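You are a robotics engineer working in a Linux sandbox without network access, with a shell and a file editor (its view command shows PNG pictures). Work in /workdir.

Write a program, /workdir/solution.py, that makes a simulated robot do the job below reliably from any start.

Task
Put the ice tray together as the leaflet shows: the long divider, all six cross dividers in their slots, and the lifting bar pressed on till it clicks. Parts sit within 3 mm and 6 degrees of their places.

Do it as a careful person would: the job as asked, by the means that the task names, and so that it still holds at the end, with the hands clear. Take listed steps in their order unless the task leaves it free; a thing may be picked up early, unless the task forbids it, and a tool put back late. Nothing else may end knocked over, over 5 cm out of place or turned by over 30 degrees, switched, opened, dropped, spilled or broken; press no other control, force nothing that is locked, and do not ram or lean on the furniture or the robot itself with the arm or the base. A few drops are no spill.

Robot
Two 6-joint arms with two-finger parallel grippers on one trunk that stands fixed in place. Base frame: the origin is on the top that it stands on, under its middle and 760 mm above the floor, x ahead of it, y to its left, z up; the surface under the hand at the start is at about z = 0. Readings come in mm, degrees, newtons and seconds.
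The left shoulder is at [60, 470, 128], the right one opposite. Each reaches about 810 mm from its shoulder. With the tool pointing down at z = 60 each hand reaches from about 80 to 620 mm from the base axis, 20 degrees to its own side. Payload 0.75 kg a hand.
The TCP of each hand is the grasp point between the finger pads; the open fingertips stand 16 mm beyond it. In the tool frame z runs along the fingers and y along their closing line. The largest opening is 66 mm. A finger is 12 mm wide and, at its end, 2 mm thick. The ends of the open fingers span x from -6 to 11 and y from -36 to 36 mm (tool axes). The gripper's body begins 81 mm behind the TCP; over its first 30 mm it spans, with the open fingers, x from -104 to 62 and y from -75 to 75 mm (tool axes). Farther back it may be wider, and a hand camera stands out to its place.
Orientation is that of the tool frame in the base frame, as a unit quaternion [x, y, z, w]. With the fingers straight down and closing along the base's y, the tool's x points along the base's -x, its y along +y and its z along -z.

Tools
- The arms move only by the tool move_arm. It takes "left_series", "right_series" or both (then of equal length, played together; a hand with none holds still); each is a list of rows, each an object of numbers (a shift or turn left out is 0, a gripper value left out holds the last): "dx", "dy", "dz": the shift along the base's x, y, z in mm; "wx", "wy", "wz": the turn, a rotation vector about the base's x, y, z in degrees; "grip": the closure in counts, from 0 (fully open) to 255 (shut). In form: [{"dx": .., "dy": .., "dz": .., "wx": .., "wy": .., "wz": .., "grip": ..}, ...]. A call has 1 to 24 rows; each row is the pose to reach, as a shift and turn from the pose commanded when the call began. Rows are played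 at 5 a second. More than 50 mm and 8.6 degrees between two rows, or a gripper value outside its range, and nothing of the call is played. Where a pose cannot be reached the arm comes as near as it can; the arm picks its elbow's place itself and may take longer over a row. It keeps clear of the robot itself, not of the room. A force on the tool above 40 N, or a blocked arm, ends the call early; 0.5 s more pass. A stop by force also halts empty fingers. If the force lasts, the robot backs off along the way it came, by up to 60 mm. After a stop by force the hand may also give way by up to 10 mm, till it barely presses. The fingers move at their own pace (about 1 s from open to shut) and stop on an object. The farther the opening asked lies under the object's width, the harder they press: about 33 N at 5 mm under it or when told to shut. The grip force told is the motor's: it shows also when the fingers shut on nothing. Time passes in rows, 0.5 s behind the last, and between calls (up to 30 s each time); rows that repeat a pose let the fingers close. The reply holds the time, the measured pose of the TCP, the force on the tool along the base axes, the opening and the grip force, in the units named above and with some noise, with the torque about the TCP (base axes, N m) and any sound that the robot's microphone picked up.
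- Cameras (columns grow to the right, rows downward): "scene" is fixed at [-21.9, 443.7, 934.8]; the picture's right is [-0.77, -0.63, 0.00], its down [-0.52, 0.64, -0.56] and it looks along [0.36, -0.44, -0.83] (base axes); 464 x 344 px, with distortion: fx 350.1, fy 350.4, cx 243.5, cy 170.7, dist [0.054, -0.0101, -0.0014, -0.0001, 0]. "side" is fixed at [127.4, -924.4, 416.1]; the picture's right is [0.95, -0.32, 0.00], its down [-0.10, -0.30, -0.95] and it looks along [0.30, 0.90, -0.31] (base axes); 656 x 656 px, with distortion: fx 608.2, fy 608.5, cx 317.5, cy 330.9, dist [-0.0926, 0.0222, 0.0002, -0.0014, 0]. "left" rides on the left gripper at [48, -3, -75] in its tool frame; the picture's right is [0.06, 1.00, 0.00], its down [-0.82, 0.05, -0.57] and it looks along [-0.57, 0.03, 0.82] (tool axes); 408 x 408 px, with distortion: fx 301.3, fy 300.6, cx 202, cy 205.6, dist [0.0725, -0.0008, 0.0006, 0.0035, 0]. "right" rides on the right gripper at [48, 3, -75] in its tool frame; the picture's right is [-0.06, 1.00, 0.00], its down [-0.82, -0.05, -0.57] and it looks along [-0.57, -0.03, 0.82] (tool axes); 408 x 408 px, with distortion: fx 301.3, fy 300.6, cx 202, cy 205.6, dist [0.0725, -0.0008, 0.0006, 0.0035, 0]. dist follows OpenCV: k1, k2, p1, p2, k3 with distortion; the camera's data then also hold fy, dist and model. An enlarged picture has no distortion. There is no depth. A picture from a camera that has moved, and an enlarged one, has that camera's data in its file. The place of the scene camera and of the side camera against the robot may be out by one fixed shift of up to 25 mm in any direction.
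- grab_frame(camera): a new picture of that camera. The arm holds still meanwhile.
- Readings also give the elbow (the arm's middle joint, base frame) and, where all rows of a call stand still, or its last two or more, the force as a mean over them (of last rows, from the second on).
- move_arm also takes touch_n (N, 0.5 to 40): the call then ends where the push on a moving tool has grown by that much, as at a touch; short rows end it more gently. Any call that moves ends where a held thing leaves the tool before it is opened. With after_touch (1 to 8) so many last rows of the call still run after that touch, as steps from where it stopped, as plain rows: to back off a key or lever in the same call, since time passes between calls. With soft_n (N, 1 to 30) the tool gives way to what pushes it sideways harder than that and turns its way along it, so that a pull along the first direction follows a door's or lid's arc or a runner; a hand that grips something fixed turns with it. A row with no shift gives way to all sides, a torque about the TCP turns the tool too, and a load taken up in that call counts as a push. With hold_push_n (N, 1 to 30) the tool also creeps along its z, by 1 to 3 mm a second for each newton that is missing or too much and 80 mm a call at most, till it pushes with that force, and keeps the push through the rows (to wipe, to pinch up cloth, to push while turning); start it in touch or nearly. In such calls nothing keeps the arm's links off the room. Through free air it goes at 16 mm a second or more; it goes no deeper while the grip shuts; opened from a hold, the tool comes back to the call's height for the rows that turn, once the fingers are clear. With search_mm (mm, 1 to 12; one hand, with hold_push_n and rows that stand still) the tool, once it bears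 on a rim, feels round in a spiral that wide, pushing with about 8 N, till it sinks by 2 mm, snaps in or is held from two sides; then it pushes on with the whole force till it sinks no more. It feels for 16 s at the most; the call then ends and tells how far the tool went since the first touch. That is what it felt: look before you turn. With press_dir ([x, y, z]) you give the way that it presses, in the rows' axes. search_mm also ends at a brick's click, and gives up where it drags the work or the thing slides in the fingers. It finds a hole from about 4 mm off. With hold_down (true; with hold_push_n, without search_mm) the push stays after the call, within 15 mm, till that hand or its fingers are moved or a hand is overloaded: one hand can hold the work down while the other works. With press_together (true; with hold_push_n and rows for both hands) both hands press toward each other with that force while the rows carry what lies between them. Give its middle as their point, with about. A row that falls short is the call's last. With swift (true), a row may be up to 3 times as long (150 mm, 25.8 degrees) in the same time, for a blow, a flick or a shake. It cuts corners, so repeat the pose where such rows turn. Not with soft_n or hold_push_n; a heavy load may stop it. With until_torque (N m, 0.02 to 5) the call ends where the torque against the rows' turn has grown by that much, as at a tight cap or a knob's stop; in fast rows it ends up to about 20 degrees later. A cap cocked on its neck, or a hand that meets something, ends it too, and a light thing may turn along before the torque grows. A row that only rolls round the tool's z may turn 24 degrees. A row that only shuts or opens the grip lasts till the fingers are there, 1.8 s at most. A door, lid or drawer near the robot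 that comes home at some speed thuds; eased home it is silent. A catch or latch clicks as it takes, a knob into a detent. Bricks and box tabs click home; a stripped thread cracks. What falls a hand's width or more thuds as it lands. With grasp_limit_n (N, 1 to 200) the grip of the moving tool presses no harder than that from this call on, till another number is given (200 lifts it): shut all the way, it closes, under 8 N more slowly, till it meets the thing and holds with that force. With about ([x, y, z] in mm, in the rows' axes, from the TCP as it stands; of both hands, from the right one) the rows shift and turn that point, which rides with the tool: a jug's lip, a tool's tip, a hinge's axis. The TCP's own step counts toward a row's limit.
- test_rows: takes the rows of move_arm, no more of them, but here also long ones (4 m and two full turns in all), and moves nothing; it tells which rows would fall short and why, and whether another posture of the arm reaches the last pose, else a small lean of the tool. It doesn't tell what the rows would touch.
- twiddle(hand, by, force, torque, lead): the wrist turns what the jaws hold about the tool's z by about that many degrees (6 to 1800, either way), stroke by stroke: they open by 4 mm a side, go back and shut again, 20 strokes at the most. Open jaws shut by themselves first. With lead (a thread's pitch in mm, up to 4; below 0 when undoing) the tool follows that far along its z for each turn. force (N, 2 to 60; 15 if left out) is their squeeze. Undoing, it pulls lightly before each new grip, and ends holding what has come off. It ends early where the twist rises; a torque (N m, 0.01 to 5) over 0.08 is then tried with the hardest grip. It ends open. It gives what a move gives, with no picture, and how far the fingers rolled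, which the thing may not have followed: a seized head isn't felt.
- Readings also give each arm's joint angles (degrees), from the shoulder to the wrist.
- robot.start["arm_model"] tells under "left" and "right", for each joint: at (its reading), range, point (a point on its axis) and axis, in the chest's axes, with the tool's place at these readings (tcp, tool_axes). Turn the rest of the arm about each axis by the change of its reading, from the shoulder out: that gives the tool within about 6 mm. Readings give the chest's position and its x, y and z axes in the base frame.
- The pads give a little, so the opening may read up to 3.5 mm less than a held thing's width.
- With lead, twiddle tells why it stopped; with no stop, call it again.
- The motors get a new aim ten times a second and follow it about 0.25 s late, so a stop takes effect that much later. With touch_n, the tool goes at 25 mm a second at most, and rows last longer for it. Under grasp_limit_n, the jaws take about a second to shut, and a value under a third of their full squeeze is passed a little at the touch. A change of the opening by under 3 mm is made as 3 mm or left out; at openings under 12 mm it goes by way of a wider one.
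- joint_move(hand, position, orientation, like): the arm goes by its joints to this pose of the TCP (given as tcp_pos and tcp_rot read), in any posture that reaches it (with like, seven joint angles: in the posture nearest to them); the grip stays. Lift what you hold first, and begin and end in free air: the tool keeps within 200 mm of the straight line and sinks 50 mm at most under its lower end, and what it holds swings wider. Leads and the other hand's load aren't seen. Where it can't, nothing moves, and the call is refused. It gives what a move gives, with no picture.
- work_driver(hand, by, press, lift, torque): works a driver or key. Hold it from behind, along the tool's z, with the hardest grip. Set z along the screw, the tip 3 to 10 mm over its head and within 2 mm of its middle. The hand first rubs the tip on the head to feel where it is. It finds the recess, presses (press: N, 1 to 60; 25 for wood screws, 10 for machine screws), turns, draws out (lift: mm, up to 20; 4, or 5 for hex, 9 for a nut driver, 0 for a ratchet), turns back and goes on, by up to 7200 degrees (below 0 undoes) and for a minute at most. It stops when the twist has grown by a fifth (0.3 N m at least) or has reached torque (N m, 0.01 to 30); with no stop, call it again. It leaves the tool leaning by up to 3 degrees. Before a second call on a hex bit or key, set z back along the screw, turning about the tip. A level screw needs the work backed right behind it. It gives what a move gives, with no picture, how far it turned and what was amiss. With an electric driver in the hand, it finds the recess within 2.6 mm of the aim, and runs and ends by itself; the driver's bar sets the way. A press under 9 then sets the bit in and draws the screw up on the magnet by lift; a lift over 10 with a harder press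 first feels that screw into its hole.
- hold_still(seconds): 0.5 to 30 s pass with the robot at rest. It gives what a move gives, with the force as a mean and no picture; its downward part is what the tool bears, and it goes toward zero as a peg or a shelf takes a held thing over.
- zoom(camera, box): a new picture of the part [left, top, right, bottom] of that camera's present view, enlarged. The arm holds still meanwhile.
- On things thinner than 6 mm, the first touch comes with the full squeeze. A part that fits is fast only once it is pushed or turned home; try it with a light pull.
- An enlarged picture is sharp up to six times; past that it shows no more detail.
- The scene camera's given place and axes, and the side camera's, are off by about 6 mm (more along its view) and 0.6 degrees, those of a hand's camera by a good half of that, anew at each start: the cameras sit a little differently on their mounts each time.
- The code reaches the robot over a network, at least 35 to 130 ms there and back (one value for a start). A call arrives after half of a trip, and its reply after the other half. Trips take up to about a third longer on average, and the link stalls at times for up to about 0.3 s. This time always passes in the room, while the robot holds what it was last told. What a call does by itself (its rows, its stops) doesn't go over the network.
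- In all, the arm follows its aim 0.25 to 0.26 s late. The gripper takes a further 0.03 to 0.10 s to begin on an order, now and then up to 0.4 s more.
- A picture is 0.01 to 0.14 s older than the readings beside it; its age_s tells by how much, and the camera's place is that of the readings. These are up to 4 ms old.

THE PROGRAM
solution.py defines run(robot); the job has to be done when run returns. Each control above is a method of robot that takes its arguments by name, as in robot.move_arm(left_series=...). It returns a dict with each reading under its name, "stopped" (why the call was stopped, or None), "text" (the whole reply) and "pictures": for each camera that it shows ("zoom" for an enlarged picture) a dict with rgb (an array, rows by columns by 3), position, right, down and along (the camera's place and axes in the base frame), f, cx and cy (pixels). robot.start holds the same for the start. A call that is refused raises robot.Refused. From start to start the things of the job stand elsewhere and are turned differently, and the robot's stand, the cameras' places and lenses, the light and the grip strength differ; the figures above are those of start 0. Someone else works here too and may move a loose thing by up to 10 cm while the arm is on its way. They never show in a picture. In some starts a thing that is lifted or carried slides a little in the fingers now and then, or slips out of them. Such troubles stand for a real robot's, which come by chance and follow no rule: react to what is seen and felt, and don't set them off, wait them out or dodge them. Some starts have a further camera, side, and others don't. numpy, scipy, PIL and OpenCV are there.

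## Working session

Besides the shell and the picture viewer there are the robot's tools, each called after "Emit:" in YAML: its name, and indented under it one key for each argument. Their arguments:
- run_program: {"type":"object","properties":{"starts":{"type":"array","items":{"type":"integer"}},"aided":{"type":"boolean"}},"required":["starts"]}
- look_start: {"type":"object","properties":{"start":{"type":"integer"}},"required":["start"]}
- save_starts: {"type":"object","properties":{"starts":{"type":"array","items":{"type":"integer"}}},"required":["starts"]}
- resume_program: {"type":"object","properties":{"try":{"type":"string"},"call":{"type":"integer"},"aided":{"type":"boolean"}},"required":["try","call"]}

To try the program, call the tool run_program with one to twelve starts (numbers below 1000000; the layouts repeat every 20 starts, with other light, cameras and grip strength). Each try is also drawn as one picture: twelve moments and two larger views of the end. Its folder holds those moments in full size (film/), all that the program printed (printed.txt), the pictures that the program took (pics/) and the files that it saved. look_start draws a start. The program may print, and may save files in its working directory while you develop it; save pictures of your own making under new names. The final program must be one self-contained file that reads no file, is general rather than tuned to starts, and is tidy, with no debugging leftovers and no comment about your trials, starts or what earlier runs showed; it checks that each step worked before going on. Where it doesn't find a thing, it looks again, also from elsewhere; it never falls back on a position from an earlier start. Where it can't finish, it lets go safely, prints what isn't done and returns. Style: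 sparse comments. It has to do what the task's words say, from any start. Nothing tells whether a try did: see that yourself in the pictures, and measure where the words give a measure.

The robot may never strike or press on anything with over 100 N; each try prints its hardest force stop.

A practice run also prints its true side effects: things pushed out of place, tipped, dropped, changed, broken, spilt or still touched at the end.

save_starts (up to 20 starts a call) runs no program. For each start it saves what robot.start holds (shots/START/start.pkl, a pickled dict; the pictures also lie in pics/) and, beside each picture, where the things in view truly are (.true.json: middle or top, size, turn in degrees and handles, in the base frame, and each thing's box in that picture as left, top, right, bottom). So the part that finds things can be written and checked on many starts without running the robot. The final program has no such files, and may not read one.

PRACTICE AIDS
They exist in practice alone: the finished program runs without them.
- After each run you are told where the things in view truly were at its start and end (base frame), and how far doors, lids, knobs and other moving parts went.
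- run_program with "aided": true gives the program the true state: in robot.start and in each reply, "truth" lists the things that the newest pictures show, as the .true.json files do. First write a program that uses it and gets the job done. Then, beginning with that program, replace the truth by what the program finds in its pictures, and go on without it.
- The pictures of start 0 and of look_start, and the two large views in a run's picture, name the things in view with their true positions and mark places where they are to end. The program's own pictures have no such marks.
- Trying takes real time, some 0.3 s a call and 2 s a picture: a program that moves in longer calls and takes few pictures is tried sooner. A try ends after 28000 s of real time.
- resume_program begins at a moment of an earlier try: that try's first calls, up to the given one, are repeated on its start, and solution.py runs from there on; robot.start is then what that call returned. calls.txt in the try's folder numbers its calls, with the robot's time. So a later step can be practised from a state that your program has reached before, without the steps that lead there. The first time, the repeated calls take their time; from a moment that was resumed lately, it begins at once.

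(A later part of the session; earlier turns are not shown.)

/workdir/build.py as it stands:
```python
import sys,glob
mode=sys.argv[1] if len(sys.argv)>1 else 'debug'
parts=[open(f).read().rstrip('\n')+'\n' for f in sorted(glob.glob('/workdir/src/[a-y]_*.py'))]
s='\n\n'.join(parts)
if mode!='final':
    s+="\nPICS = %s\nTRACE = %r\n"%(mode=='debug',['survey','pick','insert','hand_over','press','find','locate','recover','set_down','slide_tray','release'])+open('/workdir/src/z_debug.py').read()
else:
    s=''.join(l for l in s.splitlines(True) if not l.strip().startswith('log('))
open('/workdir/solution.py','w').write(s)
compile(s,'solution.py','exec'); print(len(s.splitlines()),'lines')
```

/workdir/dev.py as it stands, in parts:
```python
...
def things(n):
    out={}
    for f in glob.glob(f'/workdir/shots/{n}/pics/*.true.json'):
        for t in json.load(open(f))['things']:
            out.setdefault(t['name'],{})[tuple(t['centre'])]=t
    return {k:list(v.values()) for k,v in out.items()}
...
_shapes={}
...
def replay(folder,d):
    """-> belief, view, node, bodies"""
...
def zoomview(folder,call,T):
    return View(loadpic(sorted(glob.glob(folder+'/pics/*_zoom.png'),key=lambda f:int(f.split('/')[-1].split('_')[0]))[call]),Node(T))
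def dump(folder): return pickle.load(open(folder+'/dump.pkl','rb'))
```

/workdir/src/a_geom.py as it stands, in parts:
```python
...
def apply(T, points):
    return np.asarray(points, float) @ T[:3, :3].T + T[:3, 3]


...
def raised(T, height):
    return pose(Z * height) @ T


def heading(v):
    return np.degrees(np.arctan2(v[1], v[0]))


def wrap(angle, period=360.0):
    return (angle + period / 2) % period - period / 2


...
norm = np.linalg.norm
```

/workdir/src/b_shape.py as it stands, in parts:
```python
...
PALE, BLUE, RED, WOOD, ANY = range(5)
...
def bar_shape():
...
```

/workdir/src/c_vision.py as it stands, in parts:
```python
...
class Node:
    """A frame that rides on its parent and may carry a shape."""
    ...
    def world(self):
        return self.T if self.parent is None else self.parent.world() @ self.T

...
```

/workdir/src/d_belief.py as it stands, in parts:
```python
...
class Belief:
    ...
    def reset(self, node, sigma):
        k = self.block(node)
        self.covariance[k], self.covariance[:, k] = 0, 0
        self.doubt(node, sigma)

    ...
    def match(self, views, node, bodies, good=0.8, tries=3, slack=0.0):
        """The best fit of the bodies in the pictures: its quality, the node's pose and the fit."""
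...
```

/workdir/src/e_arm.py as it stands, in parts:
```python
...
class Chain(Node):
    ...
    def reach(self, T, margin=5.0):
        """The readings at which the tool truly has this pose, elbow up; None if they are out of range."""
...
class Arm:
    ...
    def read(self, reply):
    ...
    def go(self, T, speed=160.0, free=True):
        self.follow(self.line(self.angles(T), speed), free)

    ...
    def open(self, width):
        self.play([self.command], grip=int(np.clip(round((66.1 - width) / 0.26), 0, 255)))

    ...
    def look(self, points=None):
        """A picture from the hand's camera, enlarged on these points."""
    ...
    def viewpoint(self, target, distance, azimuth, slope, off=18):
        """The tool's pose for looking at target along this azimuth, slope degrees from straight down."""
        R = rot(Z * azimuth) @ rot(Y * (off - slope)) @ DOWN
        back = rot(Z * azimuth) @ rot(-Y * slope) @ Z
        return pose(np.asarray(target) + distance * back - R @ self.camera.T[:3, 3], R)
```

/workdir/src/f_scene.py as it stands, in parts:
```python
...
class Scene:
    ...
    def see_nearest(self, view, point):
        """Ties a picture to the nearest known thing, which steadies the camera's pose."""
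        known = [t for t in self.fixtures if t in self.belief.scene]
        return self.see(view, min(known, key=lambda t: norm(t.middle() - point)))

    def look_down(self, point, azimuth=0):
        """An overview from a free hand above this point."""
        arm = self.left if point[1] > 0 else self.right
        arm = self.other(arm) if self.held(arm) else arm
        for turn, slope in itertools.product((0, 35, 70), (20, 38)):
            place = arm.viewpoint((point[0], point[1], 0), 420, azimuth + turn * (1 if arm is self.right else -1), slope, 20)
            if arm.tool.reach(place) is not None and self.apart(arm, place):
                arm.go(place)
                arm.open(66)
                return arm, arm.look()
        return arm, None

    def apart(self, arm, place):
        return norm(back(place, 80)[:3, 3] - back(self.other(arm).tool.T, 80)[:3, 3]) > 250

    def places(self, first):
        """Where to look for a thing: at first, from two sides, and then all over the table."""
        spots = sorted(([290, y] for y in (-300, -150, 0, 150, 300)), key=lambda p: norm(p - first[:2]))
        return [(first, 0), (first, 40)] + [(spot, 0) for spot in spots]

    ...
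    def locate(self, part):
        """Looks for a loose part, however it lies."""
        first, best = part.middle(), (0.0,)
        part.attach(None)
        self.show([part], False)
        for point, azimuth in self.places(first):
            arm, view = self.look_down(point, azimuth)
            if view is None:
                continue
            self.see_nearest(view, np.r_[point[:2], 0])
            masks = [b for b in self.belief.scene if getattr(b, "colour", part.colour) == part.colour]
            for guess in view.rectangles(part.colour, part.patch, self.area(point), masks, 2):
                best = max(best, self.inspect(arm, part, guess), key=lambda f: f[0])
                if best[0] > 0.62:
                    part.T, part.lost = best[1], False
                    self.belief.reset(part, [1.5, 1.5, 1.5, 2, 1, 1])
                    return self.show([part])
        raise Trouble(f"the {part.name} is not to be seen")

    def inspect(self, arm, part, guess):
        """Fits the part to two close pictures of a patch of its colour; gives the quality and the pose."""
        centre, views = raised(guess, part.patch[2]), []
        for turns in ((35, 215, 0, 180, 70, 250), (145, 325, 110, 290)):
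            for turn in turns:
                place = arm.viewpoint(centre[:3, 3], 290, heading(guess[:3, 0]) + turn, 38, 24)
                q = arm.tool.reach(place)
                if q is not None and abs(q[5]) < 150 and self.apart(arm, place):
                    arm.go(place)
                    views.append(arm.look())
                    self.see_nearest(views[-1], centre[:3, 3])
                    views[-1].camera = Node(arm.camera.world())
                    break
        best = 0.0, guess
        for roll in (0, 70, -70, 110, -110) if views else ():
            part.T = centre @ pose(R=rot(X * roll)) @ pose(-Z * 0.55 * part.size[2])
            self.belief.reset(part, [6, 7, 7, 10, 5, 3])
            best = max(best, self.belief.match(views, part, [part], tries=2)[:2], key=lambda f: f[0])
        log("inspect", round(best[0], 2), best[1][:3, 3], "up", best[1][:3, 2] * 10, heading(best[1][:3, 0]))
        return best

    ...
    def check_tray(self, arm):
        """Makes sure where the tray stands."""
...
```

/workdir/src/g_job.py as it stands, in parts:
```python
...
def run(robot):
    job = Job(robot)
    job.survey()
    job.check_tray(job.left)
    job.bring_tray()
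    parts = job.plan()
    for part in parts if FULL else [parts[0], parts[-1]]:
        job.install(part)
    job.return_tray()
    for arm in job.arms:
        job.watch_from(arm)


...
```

View /tmp/m.png

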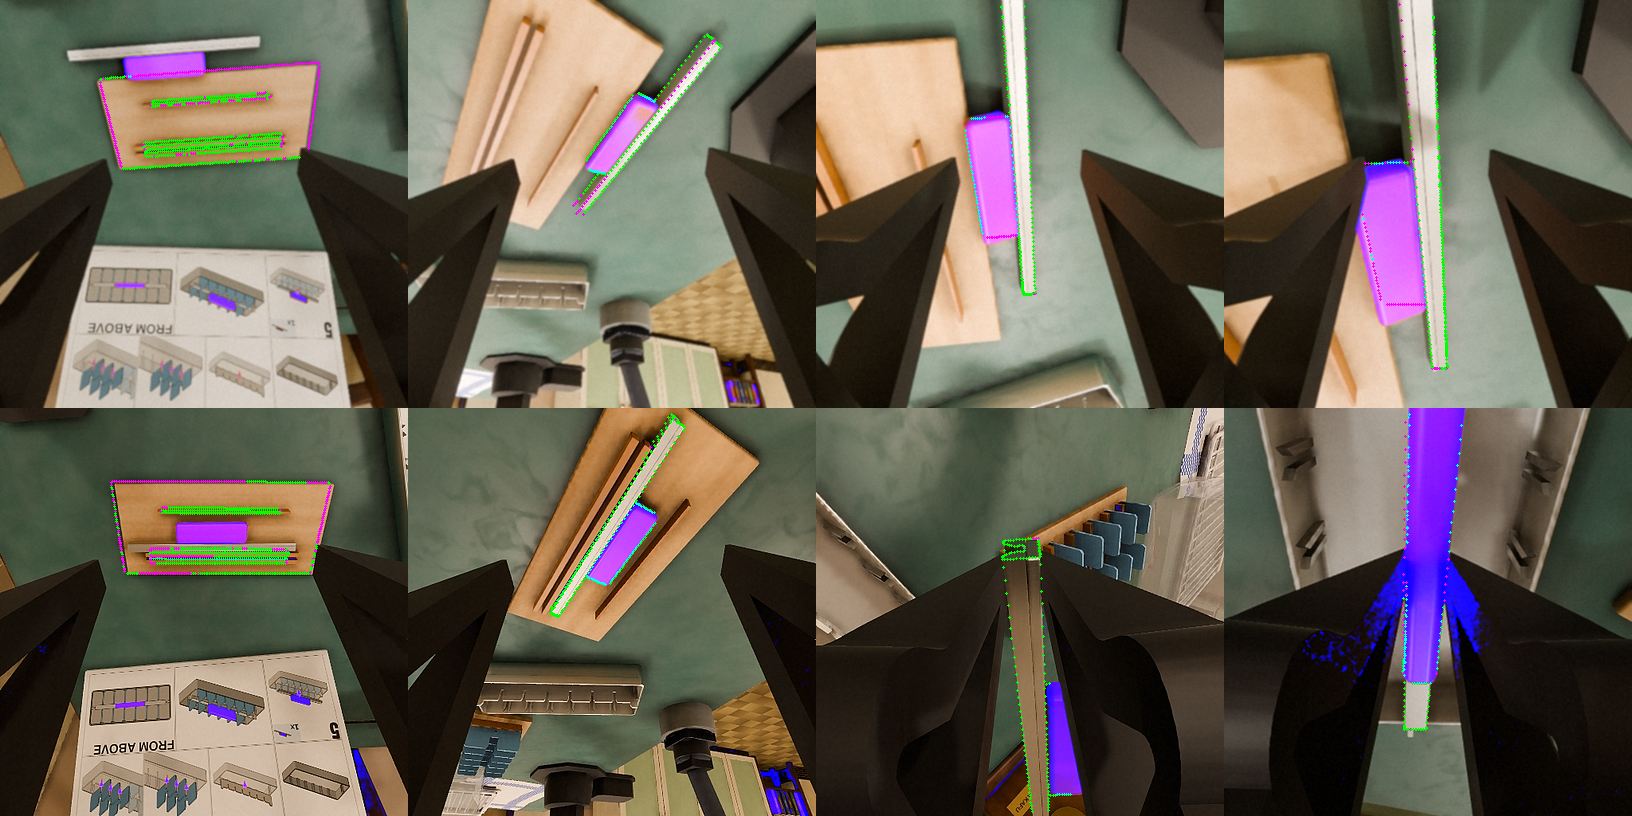

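```bash
cd /workdir && python3 - <<'E'
def sub(f,a,b,n=1):
    s=open(f).read(); assert s.count(a)>=1,(f,a); open(f,'w').write(s.replace(a,b) if n==0 else s.replace(a,b,n))
f='src/f_scene.py'
s=open(f).read()
a=s.index("        centre, views = raised(guess"); b=s.index("        best = 0.0, guess")
s=s[:a]+'''        centre, places = raised(guess, part.patch[2]), {}
        for turn in range(0, 360, 15):
            place = arm.viewpoint(centre[:3, 3], 290, heading(guess[:3, 0]) + turn, 36, 24)
            q = arm.tool.reach(place)
            if q is not None and abs(q[5]) < 135 and q[2] < 140 and self.apart(arm, place):
                places[turn] = place
        pair = max(itertools.combinations(places, 2), default=places,
                   key=lambda p: min(abs(wrap(p[0] - p[1])), 110) - sum(abs(abs(wrap(a, 180)) - 25) for a in p) / 4)
        views = [overview]
        for turn in pair:
            arm.go(places[turn])
            views.append(self.snapshot(arm.look(), centre[:3, 3]))
'''+s[b:]
s=s.replace("def inspect(self, arm, part, guess):","def inspect(self, arm, part, guess, overview):").replace("self.inspect(arm, part, guess)","self.inspect(arm, part, guess, view)").replace("            self.see_nearest(view, np.r_[point[:2], 0])\n","            self.snapshot(view, np.r_[point[:2], 0])\n").replace("if views else ():","if True else ():")
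s=s.replace('''    def look_down(''','''    def snapshot(self, view, point):
        """Fixes a picture in the room, so that it stays good when the hand moves on."""
        self.see_nearest(view, point)
        view.camera = Node(view.camera.world())
        return view

    def look_down(''')
open(f,'w').write(s)
f='src/g_job.py'
sub(f,"    job.check_tray(job.left)\n","    job.locate(job.bar)\n    return\n    job.check_tray(job.left)\n")
E
python3 build.py nopics
```

```text
1537 lines
```

Emit:
run_program:
  starts: [21,22,3,9,30,11,32,13,14,38,39,24]

```text
start 21: the program ran to its end; ended at 35 s after 21 calls; force stops 0; side effects: none; picture: runs/018_start21/film.png
truly, at the start (base frame, mm): ice tray middle [270.0, -20.0, 18.0], turned -97.0 degrees; long divider middle [338.0, -310.0, 31.0], turned -90.0 degrees; cross divider middle [308.0, 355.0, 34.0], turned 0.0 degrees; cross divider middle [308.0, 317.0, 34.0], turned 0.0 degrees; cross divider middle [308.0, 279.0, 34.0], turned 0.0 degrees; cross divider middle [308.0, 241.0, 34.0], turned 0.0 degrees; cross divider middle [308.0, 203.0, 34.0], turned 0.0 degrees; cross divider middle [308.0, 165.0, 34.0], turned 0.0 degrees; lifting bar middle [232.0, -356.0, 11.0], turned 90.0 degrees; divider rack middle [308.0, 260.0, 11.0], turned -90.0 degrees; drying board middle [308.0, -310.0, 11.0], turned -90.0 degrees; coffee mill crank middle [650.0, -14.0, 237.0], turned to 0.0 degrees (shut 0.0, open 360.0); nutcracker lever middle [667.0, 412.0, 200.0], turned to 100.0 degrees (shut 0.0, open 100.0); nutcracker middle [527.0, 412.0, 29.0], turned -90.0 degrees
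truly, at the end (base frame, mm): ice tray middle [270.0, -20.0, 18.0], turned -97.0 degrees; long divider middle [338.0, -310.0, 31.0], turned -90.0 degrees; cross divider middle [308.0, 355.0, 34.0], turned 0.0 degrees; cross divider middle [308.0, 317.0, 34.0], turned 0.0 degrees; cross divider middle [308.0, 279.0, 34.0], turned 0.0 degrees; cross divider middle [308.0, 241.0, 34.0], turned 0.0 degrees; cross divider middle [308.0, 203.0, 34.0], turned 0.0 degrees; cross divider middle [308.0, 165.0, 34.0], turned 0.0 degrees; lifting bar middle [232.0, -356.0, 11.0], turned 90.0 degrees; drying board middle [308.0, -310.0, 11.0], turned -90.0 degrees; divider rack middle [308.0, 260.0, 11.0], turned -90.0 degrees
truly, parts that move: coffee mill crank turns from 0 (shut) to 360 (open) degrees: 0 at the start, 0 to 0 on the way, 0 at the end; nutcracker lever turns from 0 (shut) to 100 (open) degrees: 100 at the start, 100 to 100 on the way, 100 at the end

start 22: the program ran to its end; ended at 31 s after 20 calls; force stops 0; side effects: none; picture: runs/018_start22/film.png
truly, at the start (base frame, mm): ice tray middle [309.0, -7.0, 18.0], turned -106.0 degrees; long divider middle [338.0, -310.0, 31.0], turned -90.0 degrees; cross divider middle [308.0, 355.0, 34.0], turned 0.0 degrees; cross divider middle [308.0, 317.0, 34.0], turned 0.0 degrees; cross divider middle [308.0, 279.0, 34.0], turned 0.0 degrees; cross divider middle [308.0, 241.0, 34.0], turned 0.0 degrees; cross divider middle [308.0, 203.0, 34.0], turned 0.0 degrees; cross divider middle [308.0, 165.0, 34.0], turned 0.0 degrees; lifting bar middle [226.0, -276.0, 12.0], turned -110.0 degrees; divider rack middle [308.0, 260.0, 11.0], turned -90.0 degrees; drying board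 middle [308.0, -310.0, 11.0], turned -90.0 degrees; coffee mill crank middle [650.0, -14.0, 237.0], turned to 0.0 degrees (shut 0.0, open 360.0); nutcracker lever middle [667.0, 412.0, 200.0], turned to 100.0 degrees (shut 0.0, open 100.0)
truly, at the end (base frame, mm): ice tray middle [309.0, -7.0, 18.0], turned -106.0 degrees; long divider middle [338.0, -310.0, 31.0], turned -90.0 degrees; cross divider middle [308.0, 355.0, 34.0], turned 0.0 degrees; cross divider middle [308.0, 317.0, 34.0], turned 0.0 degrees; cross divider middle [308.0, 279.0, 34.0], turned 0.0 degrees; cross divider middle [308.0, 241.0, 34.0], turned 0.0 degrees; cross divider middle [308.0, 203.0, 34.0], turned 0.0 degrees; cross divider middle [308.0, 165.0, 34.0], turned 0.0 degrees; lifting bar middle [226.0, -276.0, 12.0], turned -110.0 degrees; drying board middle [308.0, -310.0, 11.0], turned -90.0 degrees; divider rack middle [308.0, 260.0, 11.0], turned -90.0 degrees
truly, parts that move: coffee mill crank turns from 0 (shut) to 360 (open) degrees: 0 at the start, 0 to 0 on the way, 0 at the end; nutcracker lever turns from 0 (shut) to 100 (open) degrees: 100 at the start, 100 to 100 on the way, 100 at the end

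start 3: the program ran to its end; ended at 35 s after 21 calls; force stops 0; side effects: none; picture: runs/018_start3/film.png
truly, at the start (base frame, mm): ice tray middle [341.0, -41.0, 18.0], turned 3.0 degrees; long divider middle [333.0, -313.0, 31.0], turned -88.0 degrees; cross divider middle [306.0, 335.0, 34.0], turned 2.0 degrees; cross divider middle [307.0, 297.0, 34.0], turned 2.0 degrees; cross divider middle [309.0, 259.0, 34.0], turned 2.0 degrees; cross divider middle [310.0, 222.0, 34.0], turned 2.0 degrees; cross divider middle [311.0, 184.0, 34.0], turned 2.0 degrees; cross divider middle [312.0, 146.0, 34.0], turned 2.0 degrees; lifting bar middle [231.0, -361.0, 12.0], turned 92.0 degrees; divider rack middle [309.0, 240.0, 11.0], turned -88.0 degrees; coffee mill crank middle [650.0, -14.0, 237.0], turned to 0.0 degrees (shut 0.0, open 360.0); drying board middle [303.0, -314.0, 11.0], turned -88.0 degrees; nutcracker middle [527.0, 412.0, 29.0], turned -90.0 degrees; nutcracker lever middle [667.0, 412.0, 200.0], turned to 100.0 degrees (shut 0.0, open 100.0); ice tray leaflet middle [646.0, -271.0, 133.0], turned -85.0 degrees; crisper box middle [475.0, 556.0, 86.0], turned -90.0 degrees
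truly, at the end (base frame, mm): ice tray middle [341.0, -41.0, 18.0], turned 3.0 degrees; long divider middle [333.0, -313.0, 31.0], turned -88.0 degrees; cross divider middle [306.0, 335.0, 34.0], turned 2.0 degrees; cross divider middle [307.0, 297.0, 34.0], turned 2.0 degrees; cross divider middle [309.0, 259.0, 34.0], turned 2.0 degrees; cross divider middle [310.0, 222.0, 34.0], turned 2.0 degrees; cross divider middle [311.0, 184.0, 34.0], turned 2.0 degrees; cross divider middle [312.0, 146.0, 34.0], turned 2.0 degrees; lifting bar middle [231.0, -361.0, 12.0], turned 92.0 degrees; drying board middle [303.0, -314.0, 11.0], turned -88.0 degrees; divider rack middle [309.0, 240.0, 11.0], turned -88.0 degrees; folded white t-shirt middle [271.0, -370.0, -174.0], turned -89.0 degrees; folded blue t-shirt middle [266.0, -376.0, -195.0], turned -91.0 degrees
truly, parts that move: coffee mill crank turns from 0 (shut) to 360 (open) degrees: 0 at the start, 0 to 0 on the way, 0 at the end; nutcracker lever turns from 0 (shut) to 100 (open) degrees: 100 at the start, 100 to 100 on the way, 100 at the end

start 9: the program ran to its end; ended at 34 s after 21 calls; force stops 0; side effects: none; picture: runs/018_start9/film.png
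truly, at the start (base frame, mm): ice tray middle [258.0, -20.0, 18.0], turned -90.0 degrees; long divider middle [276.0, -311.0, 31.0], turned -86.0 degrees; cross divider middle [258.0, 345.0, 34.0], turned 1.0 degrees; cross divider middle [259.0, 307.0, 34.0], turned 1.0 degrees; cross divider middle [259.0, 269.0, 34.0], turned 1.0 degrees; cross divider middle [260.0, 231.0, 34.0], turned 1.0 degrees; cross divider middle [260.0, 193.0, 34.0], turned 1.0 degrees; cross divider middle [261.0, 155.0, 34.0], turned 1.0 degrees; lifting bar middle [316.0, -328.0, 13.0], turned 94.0 degrees; coffee mill crank middle [600.0, -14.0, 237.0], turned to 0.0 degrees (shut 0.0, open 360.0); nutcracker lever middle [617.0, 412.0, 200.0], turned to 100.0 degrees (shut 0.0, open 100.0); divider rack middle [259.0, 250.0, 11.0], turned -89.0 degrees; nutcracker middle [477.0, 412.0, 29.0], turned -90.0 degrees; crisper box middle [493.0, 572.0, 86.0], turned -90.0 degrees; drying board middle [246.0, -313.0, 11.0], turned -86.0 degrees; ice tray leaflet middle [599.0, -308.0, 133.0], turned -86.0 degrees
truly, at the end (base frame, mm): ice tray middle [258.0, -20.0, 18.0], turned -90.0 degrees; long divider middle [276.0, -311.0, 31.0], turned -86.0 degrees; cross divider middle [258.0, 345.0, 34.0], turned 1.0 degrees; cross divider middle [259.0, 307.0, 34.0], turned 1.0 degrees; cross divider middle [259.0, 269.0, 34.0], turned 1.0 degrees; cross divider middle [260.0, 231.0, 34.0], turned 1.0 degrees; cross divider middle [260.0, 193.0, 34.0], turned 1.0 degrees; cross divider middle [261.0, 155.0, 34.0], turned 1.0 degrees; lifting bar middle [316.0, -328.0, 13.0], turned 94.0 degrees; drying board middle [246.0, -313.0, 11.0], turned -86.0 degrees; divider rack middle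 [259.0, 250.0, 11.0], turned -89.0 degrees; ice tray leaflet middle [599.0, -308.0, 133.0], turned -86.0 degrees; coffee mill crank middle [600.0, -14.0, 237.0], turned to 0.0 degrees (shut 0.0, open 360.0); folded blue t-shirt middle [216.0, -376.0, -195.0], turned -91.0 degrees
truly, parts that move: coffee mill crank turns from 0 (shut) to 360 (open) degrees: 0 at the start, 0 to 0 on the way, 0 at the end; nutcracker lever turns from 0 (shut) to 100 (open) degrees: 100 at the start, 100 to 100 on the way, 100 at the end

start 30: the program ran to its end; ended at 34 s after 21 calls; force stops 0; side effects: none; picture: runs/018_start30/film.png
truly, at the start (base frame, mm): ice tray middle [350.0, -46.0, 18.0], turned -25.0 degrees; long divider middle [333.0, -359.0, 31.0], turned -90.0 degrees; cross divider middle [296.0, 336.0, 34.0], turned 1.0 degrees; cross divider middle [297.0, 298.0, 34.0], turned 1.0 degrees; cross divider middle [297.0, 260.0, 34.0], turned 1.0 degrees; cross divider middle [298.0, 222.0, 34.0], turned 1.0 degrees; cross divider middle [299.0, 184.0, 34.0], turned 1.0 degrees; cross divider middle [299.0, 146.0, 34.0], turned 1.0 degrees; lifting bar middle [306.0, -348.0, 22.0], turned -89.0 degrees; divider rack middle [298.0, 241.0, 11.0], turned -89.0 degrees; nutcracker middle [527.0, 412.0, 29.0], turned -90.0 degrees; nutcracker lever middle [667.0, 412.0, 200.0], turned to 100.0 degrees (shut 0.0, open 100.0); crisper box middle [475.0, 556.0, 86.0], turned -90.0 degrees; coffee mill crank middle [650.0, -14.0, 237.0], turned to 0.0 degrees (shut 0.0, open 360.0); drying board middle [302.0, -359.0, 11.0], turned -90.0 degrees
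truly, at the end (base frame, mm): ice tray middle [350.0, -46.0, 18.0], turned -25.0 degrees; long divider middle [333.0, -359.0, 31.0], turned -90.0 degrees; cross divider middle [296.0, 336.0, 34.0], turned 1.0 degrees; cross divider middle [297.0, 298.0, 34.0], turned 1.0 degrees; cross divider middle [297.0, 260.0, 34.0], turned 1.0 degrees; cross divider middle [298.0, 222.0, 34.0], turned 1.0 degrees; cross divider middle [299.0, 184.0, 34.0], turned 1.0 degrees; cross divider middle [299.0, 146.0, 34.0], turned 1.0 degrees; lifting bar middle [306.0, -348.0, 22.0], turned -89.0 degrees; drying board middle [302.0, -359.0, 11.0], turned -90.0 degrees; divider rack middle [298.0, 241.0, 11.0], turned -89.0 degrees; ice tray leaflet middle [619.0, -335.0, 133.0], turned -95.0 degrees
truly, parts that move: nutcracker lever turns from 0 (shut) to 100 (open) degrees: 100 at the start, 100 to 100 on the way, 100 at the end; coffee mill crank turns from 0 (shut) to 360 (open) degrees: 0 at the start, 0 to 0 on the way, 0 at the end

start 11: the program ran to its end; ended at 37 s after 21 calls; force stops 0; side effects: none; picture: runs/018_start11/film.png
truly, at the start (base frame, mm): ice tray middle [327.0, 18.0, 18.0], turned -23.0 degrees; long divider middle [328.0, -332.0, 31.0], turned -90.0 degrees; cross divider middle [293.0, 350.0, 34.0], turned 2.0 degrees; cross divider middle [295.0, 312.0, 34.0], turned 2.0 degrees; cross divider middle [296.0, 275.0, 34.0], turned 2.0 degrees; cross divider middle [297.0, 237.0, 34.0], turned 2.0 degrees; cross divider middle [298.0, 199.0, 34.0], turned 2.0 degrees; cross divider middle [299.0, 161.0, 34.0], turned 2.0 degrees; lifting bar middle [282.0, -388.0, 28.0], turned -95.0 degrees; divider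 rack middle [296.0, 256.0, 11.0], turned -88.0 degrees; coffee mill crank middle [650.0, -14.0, 237.0], turned to 0.0 degrees (shut 0.0, open 360.0); drying board middle [298.0, -332.0, 11.0], turned -90.0 degrees; nutcracker lever middle [667.0, 412.0, 200.0], turned to 100.0 degrees (shut 0.0, open 100.0)
truly, at the end (base frame, mm): ice tray middle [327.0, 18.0, 18.0], turned -23.0 degrees; long divider middle [328.0, -332.0, 31.0], turned -90.0 degrees; cross divider middle [293.0, 350.0, 34.0], turned 2.0 degrees; cross divider middle [295.0, 312.0, 34.0], turned 2.0 degrees; cross divider middle [296.0, 275.0, 34.0], turned 2.0 degrees; cross divider middle [297.0, 237.0, 34.0], turned 2.0 degrees; cross divider middle [298.0, 199.0, 34.0], turned 2.0 degrees; cross divider middle [299.0, 161.0, 34.0], turned 2.0 degrees; lifting bar middle [282.0, -388.0, 28.0], turned -95.0 degrees; drying board middle [298.0, -332.0, 11.0], turned -90.0 degrees; divider rack middle [296.0, 256.0, 11.0], turned -88.0 degrees; ice tray leaflet middle [648.0, -358.0, 133.0], turned -91.0 degrees
truly, parts that move: coffee mill crank turns from 0 (shut) to 360 (open) degrees: 0 at the start, 0 to 0 on the way, 0 at the end; nutcracker lever turns from 0 (shut) to 100 (open) degrees: 100 at the start, 100 to 100 on the way, 100 at the end

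start 32: the program ran to its end; ended at 34 s after 21 calls; force stops 0; side effects: none; picture: runs/018_start32/film.png
truly, at the start (base frame, mm): ice tray middle [320.0, -33.0, 18.0], turned 71.0 degrees; long divider middle [338.0, -310.0, 31.0], turned -90.0 degrees; cross divider middle [296.0, 356.0, 34.0], turned 2.0 degrees; cross divider middle [297.0, 318.0, 34.0], turned 2.0 degrees; cross divider middle [298.0, 280.0, 34.0], turned 2.0 degrees; cross divider middle [299.0, 242.0, 34.0], turned 2.0 degrees; cross divider middle [300.0, 204.0, 34.0], turned 2.0 degrees; cross divider middle [300.0, 166.0, 34.0], turned 2.0 degrees; lifting bar middle [250.0, -381.0, 16.0], turned -87.0 degrees; divider rack middle [298.0, 261.0, 11.0], turned -88.0 degrees; drying board middle [308.0, -310.0, 11.0], turned -90.0 degrees; coffee mill crank middle [650.0, -14.0, 237.0], turned to 0.0 degrees (shut 0.0, open 360.0); nutcracker lever middle [667.0, 412.0, 200.0], turned to 100.0 degrees (shut 0.0, open 100.0); nutcracker middle [527.0, 412.0, 29.0], turned -90.0 degrees; crisper box middle [475.0, 556.0, 86.0], turned -90.0 degrees; ice tray leaflet middle [623.0, -285.0, 133.0], turned -94.0 degrees
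truly, at the end (base frame, mm): ice tray middle [320.0, -33.0, 18.0], turned 71.0 degrees; long divider middle [338.0, -310.0, 31.0], turned -90.0 degrees; cross divider middle [296.0, 356.0, 34.0], turned 2.0 degrees; cross divider middle [297.0, 318.0, 34.0], turned 2.0 degrees; cross divider middle [298.0, 280.0, 34.0], turned 2.0 degrees; cross divider middle [299.0, 242.0, 34.0], turned 2.0 degrees; cross divider middle [300.0, 204.0, 34.0], turned 2.0 degrees; cross divider middle [300.0, 166.0, 34.0], turned 2.0 degrees; lifting bar middle [250.0, -381.0, 16.0], turned -87.0 degrees; drying board middle [308.0, -310.0, 11.0], turned -90.0 degrees; divider rack middle [298.0, 261.0, 11.0], turned -88.0 degrees; ice tray leaflet middle [623.0, -285.0, 133.0], turned -94.0 degrees
truly, parts that move: coffee mill crank turns from 0 (shut) to 360 (open) degrees: 0 at the start, 0 to 0 on the way, 0 at the end; nutcracker lever turns from 0 (shut) to 100 (open) degrees: 100 at the start, 100 to 100 on the way, 100 at the end

start 13: the program ran to its end; ended at 34 s after 21 calls; force stops 0; side effects: none; picture: runs/018_start13/film.png
truly, at the start (base frame, mm): ice tray middle [333.0, -20.0, 18.0], turned -11.0 degrees; long divider middle [338.0, -310.0, 31.0], turned -90.0 degrees; cross divider middle [308.0, 345.0, 34.0], turned 2.0 degrees; cross divider middle [309.0, 307.0, 34.0], turned 2.0 degrees; cross divider middle [310.0, 269.0, 34.0], turned 2.0 degrees; cross divider middle [311.0, 231.0, 34.0], turned 2.0 degrees; cross divider middle [312.0, 193.0, 34.0], turned 2.0 degrees; cross divider middle [313.0, 155.0, 34.0], turned 2.0 degrees; lifting bar middle [377.0, -364.0, 13.0], turned 90.0 degrees; divider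 rack middle [310.0, 250.0, 11.0], turned -88.0 degrees; drying board middle [308.0, -310.0, 11.0], turned -90.0 degrees; coffee mill crank middle [650.0, -14.0, 237.0], turned to 0.0 degrees (shut 0.0, open 360.0); ice tray leaflet middle [628.0, -355.0, 133.0], turned -84.0 degrees; nutcracker lever middle [667.0, 412.0, 200.0], turned to 100.0 degrees (shut 0.0, open 100.0)
truly, at the end (base frame, mm): ice tray middle [333.0, -20.0, 18.0], turned -11.0 degrees; long divider middle [338.0, -310.0, 31.0], turned -90.0 degrees; cross divider middle [308.0, 345.0, 34.0], turned 2.0 degrees; cross divider middle [309.0, 307.0, 34.0], turned 2.0 degrees; cross divider middle [310.0, 269.0, 34.0], turned 2.0 degrees; cross divider middle [311.0, 231.0, 34.0], turned 2.0 degrees; cross divider middle [312.0, 193.0, 34.0], turned 2.0 degrees; cross divider middle [313.0, 155.0, 34.0], turned 2.0 degrees; lifting bar middle [377.0, -364.0, 13.0], turned 90.0 degrees; drying board middle [308.0, -310.0, 11.0], turned -90.0 degrees; ice tray leaflet middle [628.0, -355.0, 133.0], turned -84.0 degrees; divider rack middle [310.0, 250.0, 11.0], turned -88.0 degrees; folded blue t-shirt middle [266.0, -376.0, -195.0], turned -91.0 degrees; coffee mill crank middle [650.0, -14.0, 237.0], turned to 0.0 degrees (shut 0.0, open 360.0)
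truly, parts that move: coffee mill crank turns from 0 (shut) to 360 (open) degrees: 0 at the start, 0 to 0 on the way, 0 at the end; nutcracker lever turns from 0 (shut) to 100 (open) degrees: 100 at the start, 100 to 100 on the way, 100 at the end

start 14: the program ran to its end; ended at 49 s after 25 calls; force stops 0; side effects: none; picture: runs/018_start14/film.png
truly, at the start (base frame, mm): ice tray middle [334.0, 9.0, 18.0], turned 157.0 degrees; long divider middle [338.0, -310.0, 31.0], turned -90.0 degrees; cross divider middle [298.0, 339.0, 34.0], turned 2.0 degrees; cross divider middle [300.0, 301.0, 34.0], turned 2.0 degrees; cross divider middle [302.0, 263.0, 34.0], turned 2.0 degrees; cross divider middle [303.0, 225.0, 34.0], turned 2.0 degrees; cross divider middle [305.0, 187.0, 34.0], turned 2.0 degrees; cross divider middle [306.0, 149.0, 34.0], turned 2.0 degrees; lifting bar middle [263.0, -359.0, 28.0], turned 102.0 degrees; divider rack middle [302.0, 244.0, 11.0], turned -88.0 degrees; nutcracker middle [527.0, 412.0, 29.0], turned -90.0 degrees; coffee mill crank middle [650.0, -14.0, 237.0], turned to 0.0 degrees (shut 0.0, open 360.0); nutcracker lever middle [667.0, 412.0, 200.0], turned to 100.0 degrees (shut 0.0, open 100.0); drying board middle [308.0, -310.0, 11.0], turned -90.0 degrees; crisper box middle [475.0, 556.0, 86.0], turned -90.0 degrees
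truly, at the end (base frame, mm): ice tray middle [334.0, 9.0, 18.0], turned 157.0 degrees; long divider middle [338.0, -310.0, 31.0], turned -90.0 degrees; cross divider middle [298.0, 339.0, 34.0], turned 2.0 degrees; cross divider middle [300.0, 301.0, 34.0], turned 2.0 degrees; cross divider middle [302.0, 263.0, 34.0], turned 2.0 degrees; cross divider middle [303.0, 225.0, 34.0], turned 2.0 degrees; cross divider middle [305.0, 187.0, 34.0], turned 2.0 degrees; cross divider middle [306.0, 149.0, 34.0], turned 2.0 degrees; lifting bar middle [263.0, -359.0, 28.0], turned 102.0 degrees; drying board middle [308.0, -310.0, 11.0], turned -90.0 degrees; divider rack middle [302.0, 244.0, 11.0], turned -88.0 degrees
truly, parts that move: coffee mill crank turns from 0 (shut) to 360 (open) degrees: 0 at the start, 0 to 0 on the way, 0 at the end; nutcracker lever turns from 0 (shut) to 100 (open) degrees: 100 at the start, 100 to 100 on the way, 100 at the end

start 38: the program ran to its end; ended at 35 s after 21 calls; force stops 0; side effects: none; picture: runs/018_start38/film.png
truly, at the start (base frame, mm): ice tray middle [316.0, 0.0, 18.0], turned -90.0 degrees; long divider middle [331.0, -293.0, 31.0], turned -90.0 degrees; cross divider middle [308.0, 355.0, 34.0], turned 0.0 degrees; cross divider middle [308.0, 317.0, 34.0], turned 0.0 degrees; cross divider middle [308.0, 279.0, 34.0], turned 0.0 degrees; cross divider middle [308.0, 241.0, 34.0], turned 0.0 degrees; cross divider middle [308.0, 203.0, 34.0], turned 0.0 degrees; cross divider middle [308.0, 165.0, 34.0], turned 0.0 degrees; lifting bar middle [224.0, -285.0, 12.0], turned -95.0 degrees; divider rack middle [308.0, 260.0, 11.0], turned -90.0 degrees; coffee mill crank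 middle [650.0, -14.0, 237.0], turned to 0.0 degrees (shut 0.0, open 360.0); drying board middle [301.0, -293.0, 11.0], turned -90.0 degrees; nutcracker lever middle [667.0, 412.0, 200.0], turned to 100.0 degrees (shut 0.0, open 100.0); nutcracker middle [527.0, 412.0, 29.0], turned -90.0 degrees; crisper box middle [475.0, 556.0, 86.0], turned -90.0 degrees; ice tray leaflet middle [664.0, -276.0, 133.0], turned -89.0 degrees
truly, at the end (base frame, mm): ice tray middle [316.0, 0.0, 18.0], turned -90.0 degrees; long divider middle [331.0, -293.0, 31.0], turned -90.0 degrees; cross divider middle [308.0, 355.0, 34.0], turned 0.0 degrees; cross divider middle [308.0, 317.0, 34.0], turned 0.0 degrees; cross divider middle [308.0, 279.0, 34.0], turned 0.0 degrees; cross divider middle [308.0, 241.0, 34.0], turned 0.0 degrees; cross divider middle [308.0, 203.0, 34.0], turned 0.0 degrees; cross divider middle [308.0, 165.0, 34.0], turned 0.0 degrees; lifting bar middle [224.0, -285.0, 12.0], turned -95.0 degrees; drying board middle [301.0, -293.0, 11.0], turned -90.0 degrees; divider rack middle [308.0, 260.0, 11.0], turned -90.0 degrees
truly, parts that move: coffee mill crank turns from 0 (shut) to 360 (open) degrees: 0 at the start, 0 to 0 on the way, 0 at the end; nutcracker lever turns from 0 (shut) to 100 (open) degrees: 100 at the start, 100 to 100 on the way, 100 at the end

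start 39: the program ran to its end; ended at 33 s after 21 calls; force stops 0; side effects: none; picture: runs/018_start39/film.png
truly, at the start (base frame, mm): ice tray middle [291.0, -47.0, 18.0], turned 17.0 degrees; long divider middle [288.0, -310.0, 31.0], turned -90.0 degrees; cross divider middle [236.0, 325.0, 34.0], turned 7.0 degrees; cross divider middle [241.0, 287.0, 34.0], turned 7.0 degrees; cross divider middle [245.0, 249.0, 34.0], turned 7.0 degrees; cross divider middle [250.0, 212.0, 34.0], turned 7.0 degrees; cross divider middle [254.0, 174.0, 34.0], turned 7.0 degrees; cross divider middle [259.0, 136.0, 34.0], turned 7.0 degrees; lifting bar middle [188.0, -371.0, 12.0], turned -90.0 degrees; coffee mill crank middle [600.0, -14.0, 237.0], turned to 0.0 degrees (shut 0.0, open 360.0); divider rack middle [247.0, 230.0, 11.0], turned -83.0 degrees; drying board middle [258.0, -310.0, 11.0], turned -90.0 degrees; nutcracker lever middle [617.0, 412.0, 200.0], turned to 100.0 degrees (shut 0.0, open 100.0); ice tray leaflet middle [583.0, -310.0, 133.0], turned -82.0 degrees; nutcracker middle [477.0, 412.0, 29.0], turned -90.0 degrees; crisper box middle [493.0, 572.0, 86.0], turned -90.0 degrees
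truly, at the end (base frame, mm): ice tray middle [291.0, -47.0, 18.0], turned 17.0 degrees; long divider middle [288.0, -310.0, 31.0], turned -90.0 degrees; cross divider middle [236.0, 325.0, 34.0], turned 7.0 degrees; cross divider middle [241.0, 287.0, 34.0], turned 7.0 degrees; cross divider middle [245.0, 249.0, 34.0], turned 7.0 degrees; cross divider middle [250.0, 212.0, 34.0], turned 7.0 degrees; cross divider middle [254.0, 174.0, 34.0], turned 7.0 degrees; cross divider middle [259.0, 136.0, 34.0], turned 7.0 degrees; lifting bar middle [188.0, -371.0, 12.0], turned -90.0 degrees; drying board middle [258.0, -310.0, 11.0], turned -90.0 degrees; divider rack middle [247.0, 230.0, 11.0], turned -83.0 degrees
truly, parts that move: coffee mill crank turns from 0 (shut) to 360 (open) degrees: 0 at the start, 0 to 0 on the way, 0 at the end; nutcracker lever turns from 0 (shut) to 100 (open) degrees: 100 at the start, 100 to 100 on the way, 100 at the end

start 24: the program ran to its end; ended at 35 s after 21 calls; force stops 0; side effects: none; picture: runs/018_start24/film.png
truly, at the start (base frame, mm): ice tray middle [331.0, -7.0, 18.0], turned -59.0 degrees; long divider middle [330.0, -294.0, 31.0], turned -89.0 degrees; cross divider middle [308.0, 355.0, 34.0], turned 0.0 degrees; cross divider middle [308.0, 317.0, 34.0], turned 0.0 degrees; cross divider middle [308.0, 279.0, 34.0], turned 0.0 degrees; cross divider middle [308.0, 241.0, 34.0], turned 0.0 degrees; cross divider middle [308.0, 203.0, 34.0], turned 0.0 degrees; cross divider middle [308.0, 165.0, 34.0], turned 0.0 degrees; lifting bar middle [270.0, -295.0, 34.0], turned -89.0 degrees; divider rack middle [308.0, 260.0, 11.0], turned -90.0 degrees; drying board middle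 [300.0, -294.0, 11.0], turned -89.0 degrees; coffee mill crank middle [650.0, -14.0, 237.0], turned to 0.0 degrees (shut 0.0, open 360.0); nutcracker lever middle [667.0, 412.0, 200.0], turned to 100.0 degrees (shut 0.0, open 100.0); nutcracker middle [527.0, 412.0, 29.0], turned -90.0 degrees; crisper box middle [475.0, 556.0, 86.0], turned -90.0 degrees; ice tray leaflet middle [634.0, -233.0, 133.0], turned -97.0 degrees
truly, at the end (base frame, mm): ice tray middle [331.0, -7.0, 18.0], turned -59.0 degrees; long divider middle [330.0, -294.0, 31.0], turned -89.0 degrees; cross divider middle [308.0, 355.0, 34.0], turned 0.0 degrees; cross divider middle [308.0, 317.0, 34.0], turned 0.0 degrees; cross divider middle [308.0, 279.0, 34.0], turned 0.0 degrees; cross divider middle [308.0, 241.0, 34.0], turned 0.0 degrees; cross divider middle [308.0, 203.0, 34.0], turned 0.0 degrees; cross divider middle [308.0, 165.0, 34.0], turned 0.0 degrees; lifting bar middle [270.0, -295.0, 34.0], turned -89.0 degrees; drying board middle [300.0, -294.0, 11.0], turned -89.0 degrees; divider rack middle [308.0, 260.0, 11.0], turned -90.0 degrees; folded white t-shirt middle [271.0, -370.0, -174.0], turned -89.0 degrees; ice tray leaflet middle [634.0, -233.0, 133.0], turned -97.0 degrees; folded blue t-shirt middle [266.0, -376.0, -195.0], turned -91.0 degrees
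truly, parts that move: coffee mill crank turns from 0 (shut) to 360 (open) degrees: 0 at the start, 0 to 0 on the way, 0 at the end; nutcracker lever turns from 0 (shut) to 100 (open) degrees: 100 at the start, 100 to 100 on the way, 100 at the end
```

```bash
cd /workdir && cat > t2.py <<'E'
exec(open('dev.py').read())
import sys
def truth(n):
    t=things(n%20)['lifting bar'][0]; return t
for f in sorted(glob.glob('runs/018_*'),key=lambda f:int(f.split('start')[1])%20):
    n=int(f.split('start')[1]); t=truth(n); D=[d for d in dump(f) if 'bar' in d['name']]
    best=max(D,key=lambda d:d['q']); T=best['found']
    print(n,'true',t['centre'],t['yaw'],t['tilt'],'| got',apply(T,(0,0,18)),round(wrap(heading(T[:3,0])-t['yaw'],180),1),round(np.degrees(np.arccos(T[2,2])),1),[round(float(d['q']),2) for d in D],len(best['views']))
E
python3 t2.py; grep -h -E "tray " runs/018_*/log.txt | grep -E " m0" | cut -c12-40 | tr '\n' ';'
```

```text
21 true [232.0, -356.0, 11.0] 90.0 72 | got [ 234.1 -357.2    8.3] -1.1 78.2 [0.44, 0.75, 0.43, 0.78, 0.31] 3
22 true [226.0, -276.0, 12.0] -110.0 100 | got [ 213.8 -273.5   11.5] 0.9 101.5 [0.42, 0.33, 0.82, 0.24, 0.84] 3
3 true [231.0, -361.0, 12.0] 92.0 70 | got [ 227.  -357.7   12.5] 2.2 73.2 [0.5, 0.78, 0.45, 0.77, 0.32] 3
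24 true [271.0, -295.0, 34.0] -89.0 0 | got [ 269.5 -298.5   34.6] -0.6 1.1 [0.74, 0.63, 0.64, 0.46, 0.39] 3
9 true [316.0, -328.0, 13.0] 94.0 113 | got [ 305.1 -324.    12.5] 1.2 108.6 [0.49, 0.63, 0.42, 0.69, 0.21] 3
30 true [306.0, -348.0, 22.0] -89.0 69 | got [ 305.6 -349.5   20.2] -0.8 63.4 [0.57, 0.72, 0.65, 0.69, 0.65] 3
11 true [282.0, -388.0, 28.0] -95.0 0 | got [ 276.7 -385.    26.4] 1.3 1.6 [0.75, 0.64, 0.64, 0.4, 0.44] 3
32 true [250.0, -381.0, 16.0] -87.0 90 | got [ 248.9 -380.2   16.7] 0.3 90.0 [0.44, 0.32, 0.72, 0.21, 0.72] 3
13 true [377.0, -364.0, 13.0] 90.0 113 | got [ 381.6 -367.4   12.7] -0.6 115.3 [0.56, 0.63, 0.45, 0.74, 0.33] 3
14 true [263.0, -359.0, 28.0] 102.0 0 | got [ 269.1 -360.4   26. ] -0.3 1.2 [0.57, 0.36, 0.38, 0.44, 0.32, 0.65, 0.46, 0.33, 0.48, 0.34] 3
38 true [225.0, -285.0, 12.0] -95.0 105 | got [ 212.  -283.6   11.8] 3.3 105.2 [0.41, 0.33, 0.86, 0.24, 0.89] 3
39 true [188.0, -371.0, 12.0] -90.0 113 | got [ 183.8 -370.7   11.4] -0.7 108.9 [0.5, 0.42, 0.54, 0.43, 0.76] 3
 m008 R tray     q=0.89 d=[ 2; m006 R tray     q=0.84 d=[ 1; m006 R tray     q=0.77 d=[ 8; m006 R tray     q=0.90 d=[-1; m006 R tray     q=0.91 d=[ 4; m006 R tray     q=0.90 d=[-2; m006 R tray     q=0.88 d=[-3; m006 R tray     q=0.79 d=[ 6; m006 R tray     q=0.87 d=[ 0; m006 R tray     q=0.93 d=[ 1; m006 R tray     q=0.86 d=[ 0; m006 R tray     q=0.88 d=[-0;
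```

```bash
cd /workdir && cat > t3.py <<'E'
exec(open('dev.py').read())
import sys
def variant(k):
    s=bar_shape()
    length = norm(s.edges[:, 3:6] - s.edges[:, :3], axis=1)
    counts = np.maximum((length / 1.2 * (20 / np.maximum(length, 10)) ** 0.55*np.where(s.edges[:,11]==RED,1,k)).round().astype(int), 1)
    s.owner = np.repeat(np.arange(len(counts)), counts); s.along = np.concatenate([[]] + [(np.arange(n) + 0.5) / n for n in counts]); s.span = (length / counts)[s.owner]
    return s
k=float(sys.argv[1]); _shapes[('bar',())]=variant(k)
for f in sorted(glob.glob('runs/018_*'),key=lambda f:int(f.split('start')[1])%20):
    n=int(f.split('start')[1]); t=things(n%20)['lifting bar'][0]; D=[d for d in dump(f) if 'bar' in d['name']][-5:]
    res=[]
    views=[zoomview(f,*v) for v in D[0]['views']]
    for d in D:
        b,view,node,bodies=replay(f,d)
        q,T,fit=b.match(views,node,bodies,tries=2); res.append((q,T))
    q,T=max(res,key=lambda r:r[0]); tilt=lambda T:round(np.degrees(np.arccos(T[2,2]))-t['tilt'],1)
    out=[]
    for v in views[1:]:
        node.T=T; b.reset(node,[2,2,2,5,1.5,1.5]); q1,T1,_=b.match([v],node,bodies,good=0.9); out.append((round(float(q1),2),float(tilt(T1))))
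    print(n,t['tilt'],[round(float(r[0]),2) for r in res],tilt(T),out)
E
python3 t3.py 1 > /tmp/a & python3 t3.py 0.4 > /tmp/b; wait; cat /tmp/a; echo; cat /tmp/b
```

```text
21 72 [0.44, 0.75, 0.43, 0.78, 0.31] 6.2 [(0.74, -0.2), (0.89, 5.4)]
22 100 [0.42, 0.33, 0.82, 0.24, 0.84] 1.5 [(0.95, 0.1), (0.93, 6.3)]
3 70 [0.5, 0.78, 0.45, 0.77, 0.32] 3.2 [(0.81, -2.0), (0.94, 6.2)]
24 0 [0.74, 0.63, 0.64, 0.46, 0.39] 1.1 [(0.73, 2.3), (0.91, 2.2)]
9 113 [0.49, 0.63, 0.42, 0.69, 0.21] -4.4 [(0.9, -3.3), (0.8, -1.0)]
30 69 [0.57, 0.72, 0.65, 0.69, 0.65] -5.6 [(0.9, 6.6), (0.94, 2.7)]
11 0 [0.75, 0.64, 0.64, 0.4, 0.44] 1.6 [(0.67, 1.4), (0.88, 3.7)]
32 90 [0.44, 0.32, 0.72, 0.21, 0.72] 0.0 [(0.85, -2.9), (0.94, 5.8)]
13 113 [0.56, 0.63, 0.45, 0.74, 0.33] 2.3 [(0.89, 2.3), (0.77, -1.1)]
14 0 [0.65, 0.46, 0.33, 0.48, 0.34] 1.2 [(0.82, 2.3), (0.8, 0.1)]
38 105 [0.41, 0.33, 0.86, 0.24, 0.89] 0.2 [(0.92, -0.0), (0.92, 1.0)]
39 113 [0.5, 0.42, 0.54, 0.43, 0.76] -4.1 [(0.88, -1.2), (0.84, 0.3)]

21 72 [0.44, 0.74, 0.48, 0.7, 0.39] -0.6 [(0.74, -1.9), (0.83, -2.9)]
22 100 [0.42, 0.44, 0.76, 0.35, 0.82] 1.6 [(0.92, 0.8), (0.88, 3.6)]
3 70 [0.56, 0.78, 0.5, 0.78, 0.41] -0.4 [(0.79, -1.6), (0.9, -0.8)]
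24 0 [0.7, 0.44, 0.42, 0.42, 0.39] 1.7 [(0.72, 2.3), (0.9, 0.9)]
9 113 [0.47, 0.59, 0.36, 0.67, 0.23] -0.9 [(0.93, 0.9), (0.82, 0.0)]
30 69 [0.51, 0.75, 0.64, 0.68, 0.69] -4.1 [(0.9, 4.2), (0.95, 2.6)]
11 0 [0.73, 0.44, 0.47, 0.38, 0.42] 1.7 [(0.64, 1.4), (0.9, 4.5)]
32 90 [0.48, 0.35, 0.74, 0.29, 0.74] 0.0 [(0.83, -2.6), (0.92, 3.5)]
13 113 [0.56, 0.65, 0.49, 0.73, 0.36] 2.5 [(0.84, 2.9), (0.79, -0.9)]
14 0 [0.61, 0.29, 0.4, 0.48, 0.32] 1.2 [(0.81, 2.1), (0.75, 0.4)]
38 105 [0.49, 0.39, 0.84, 0.3, 0.86] 0.5 [(0.91, 1.2), (0.86, 0.2)]
39 113 [0.55, 0.54, 0.55, 0.42, 0.72] -2.1 [(0.86, -0.9), (0.85, 2.7)]
```

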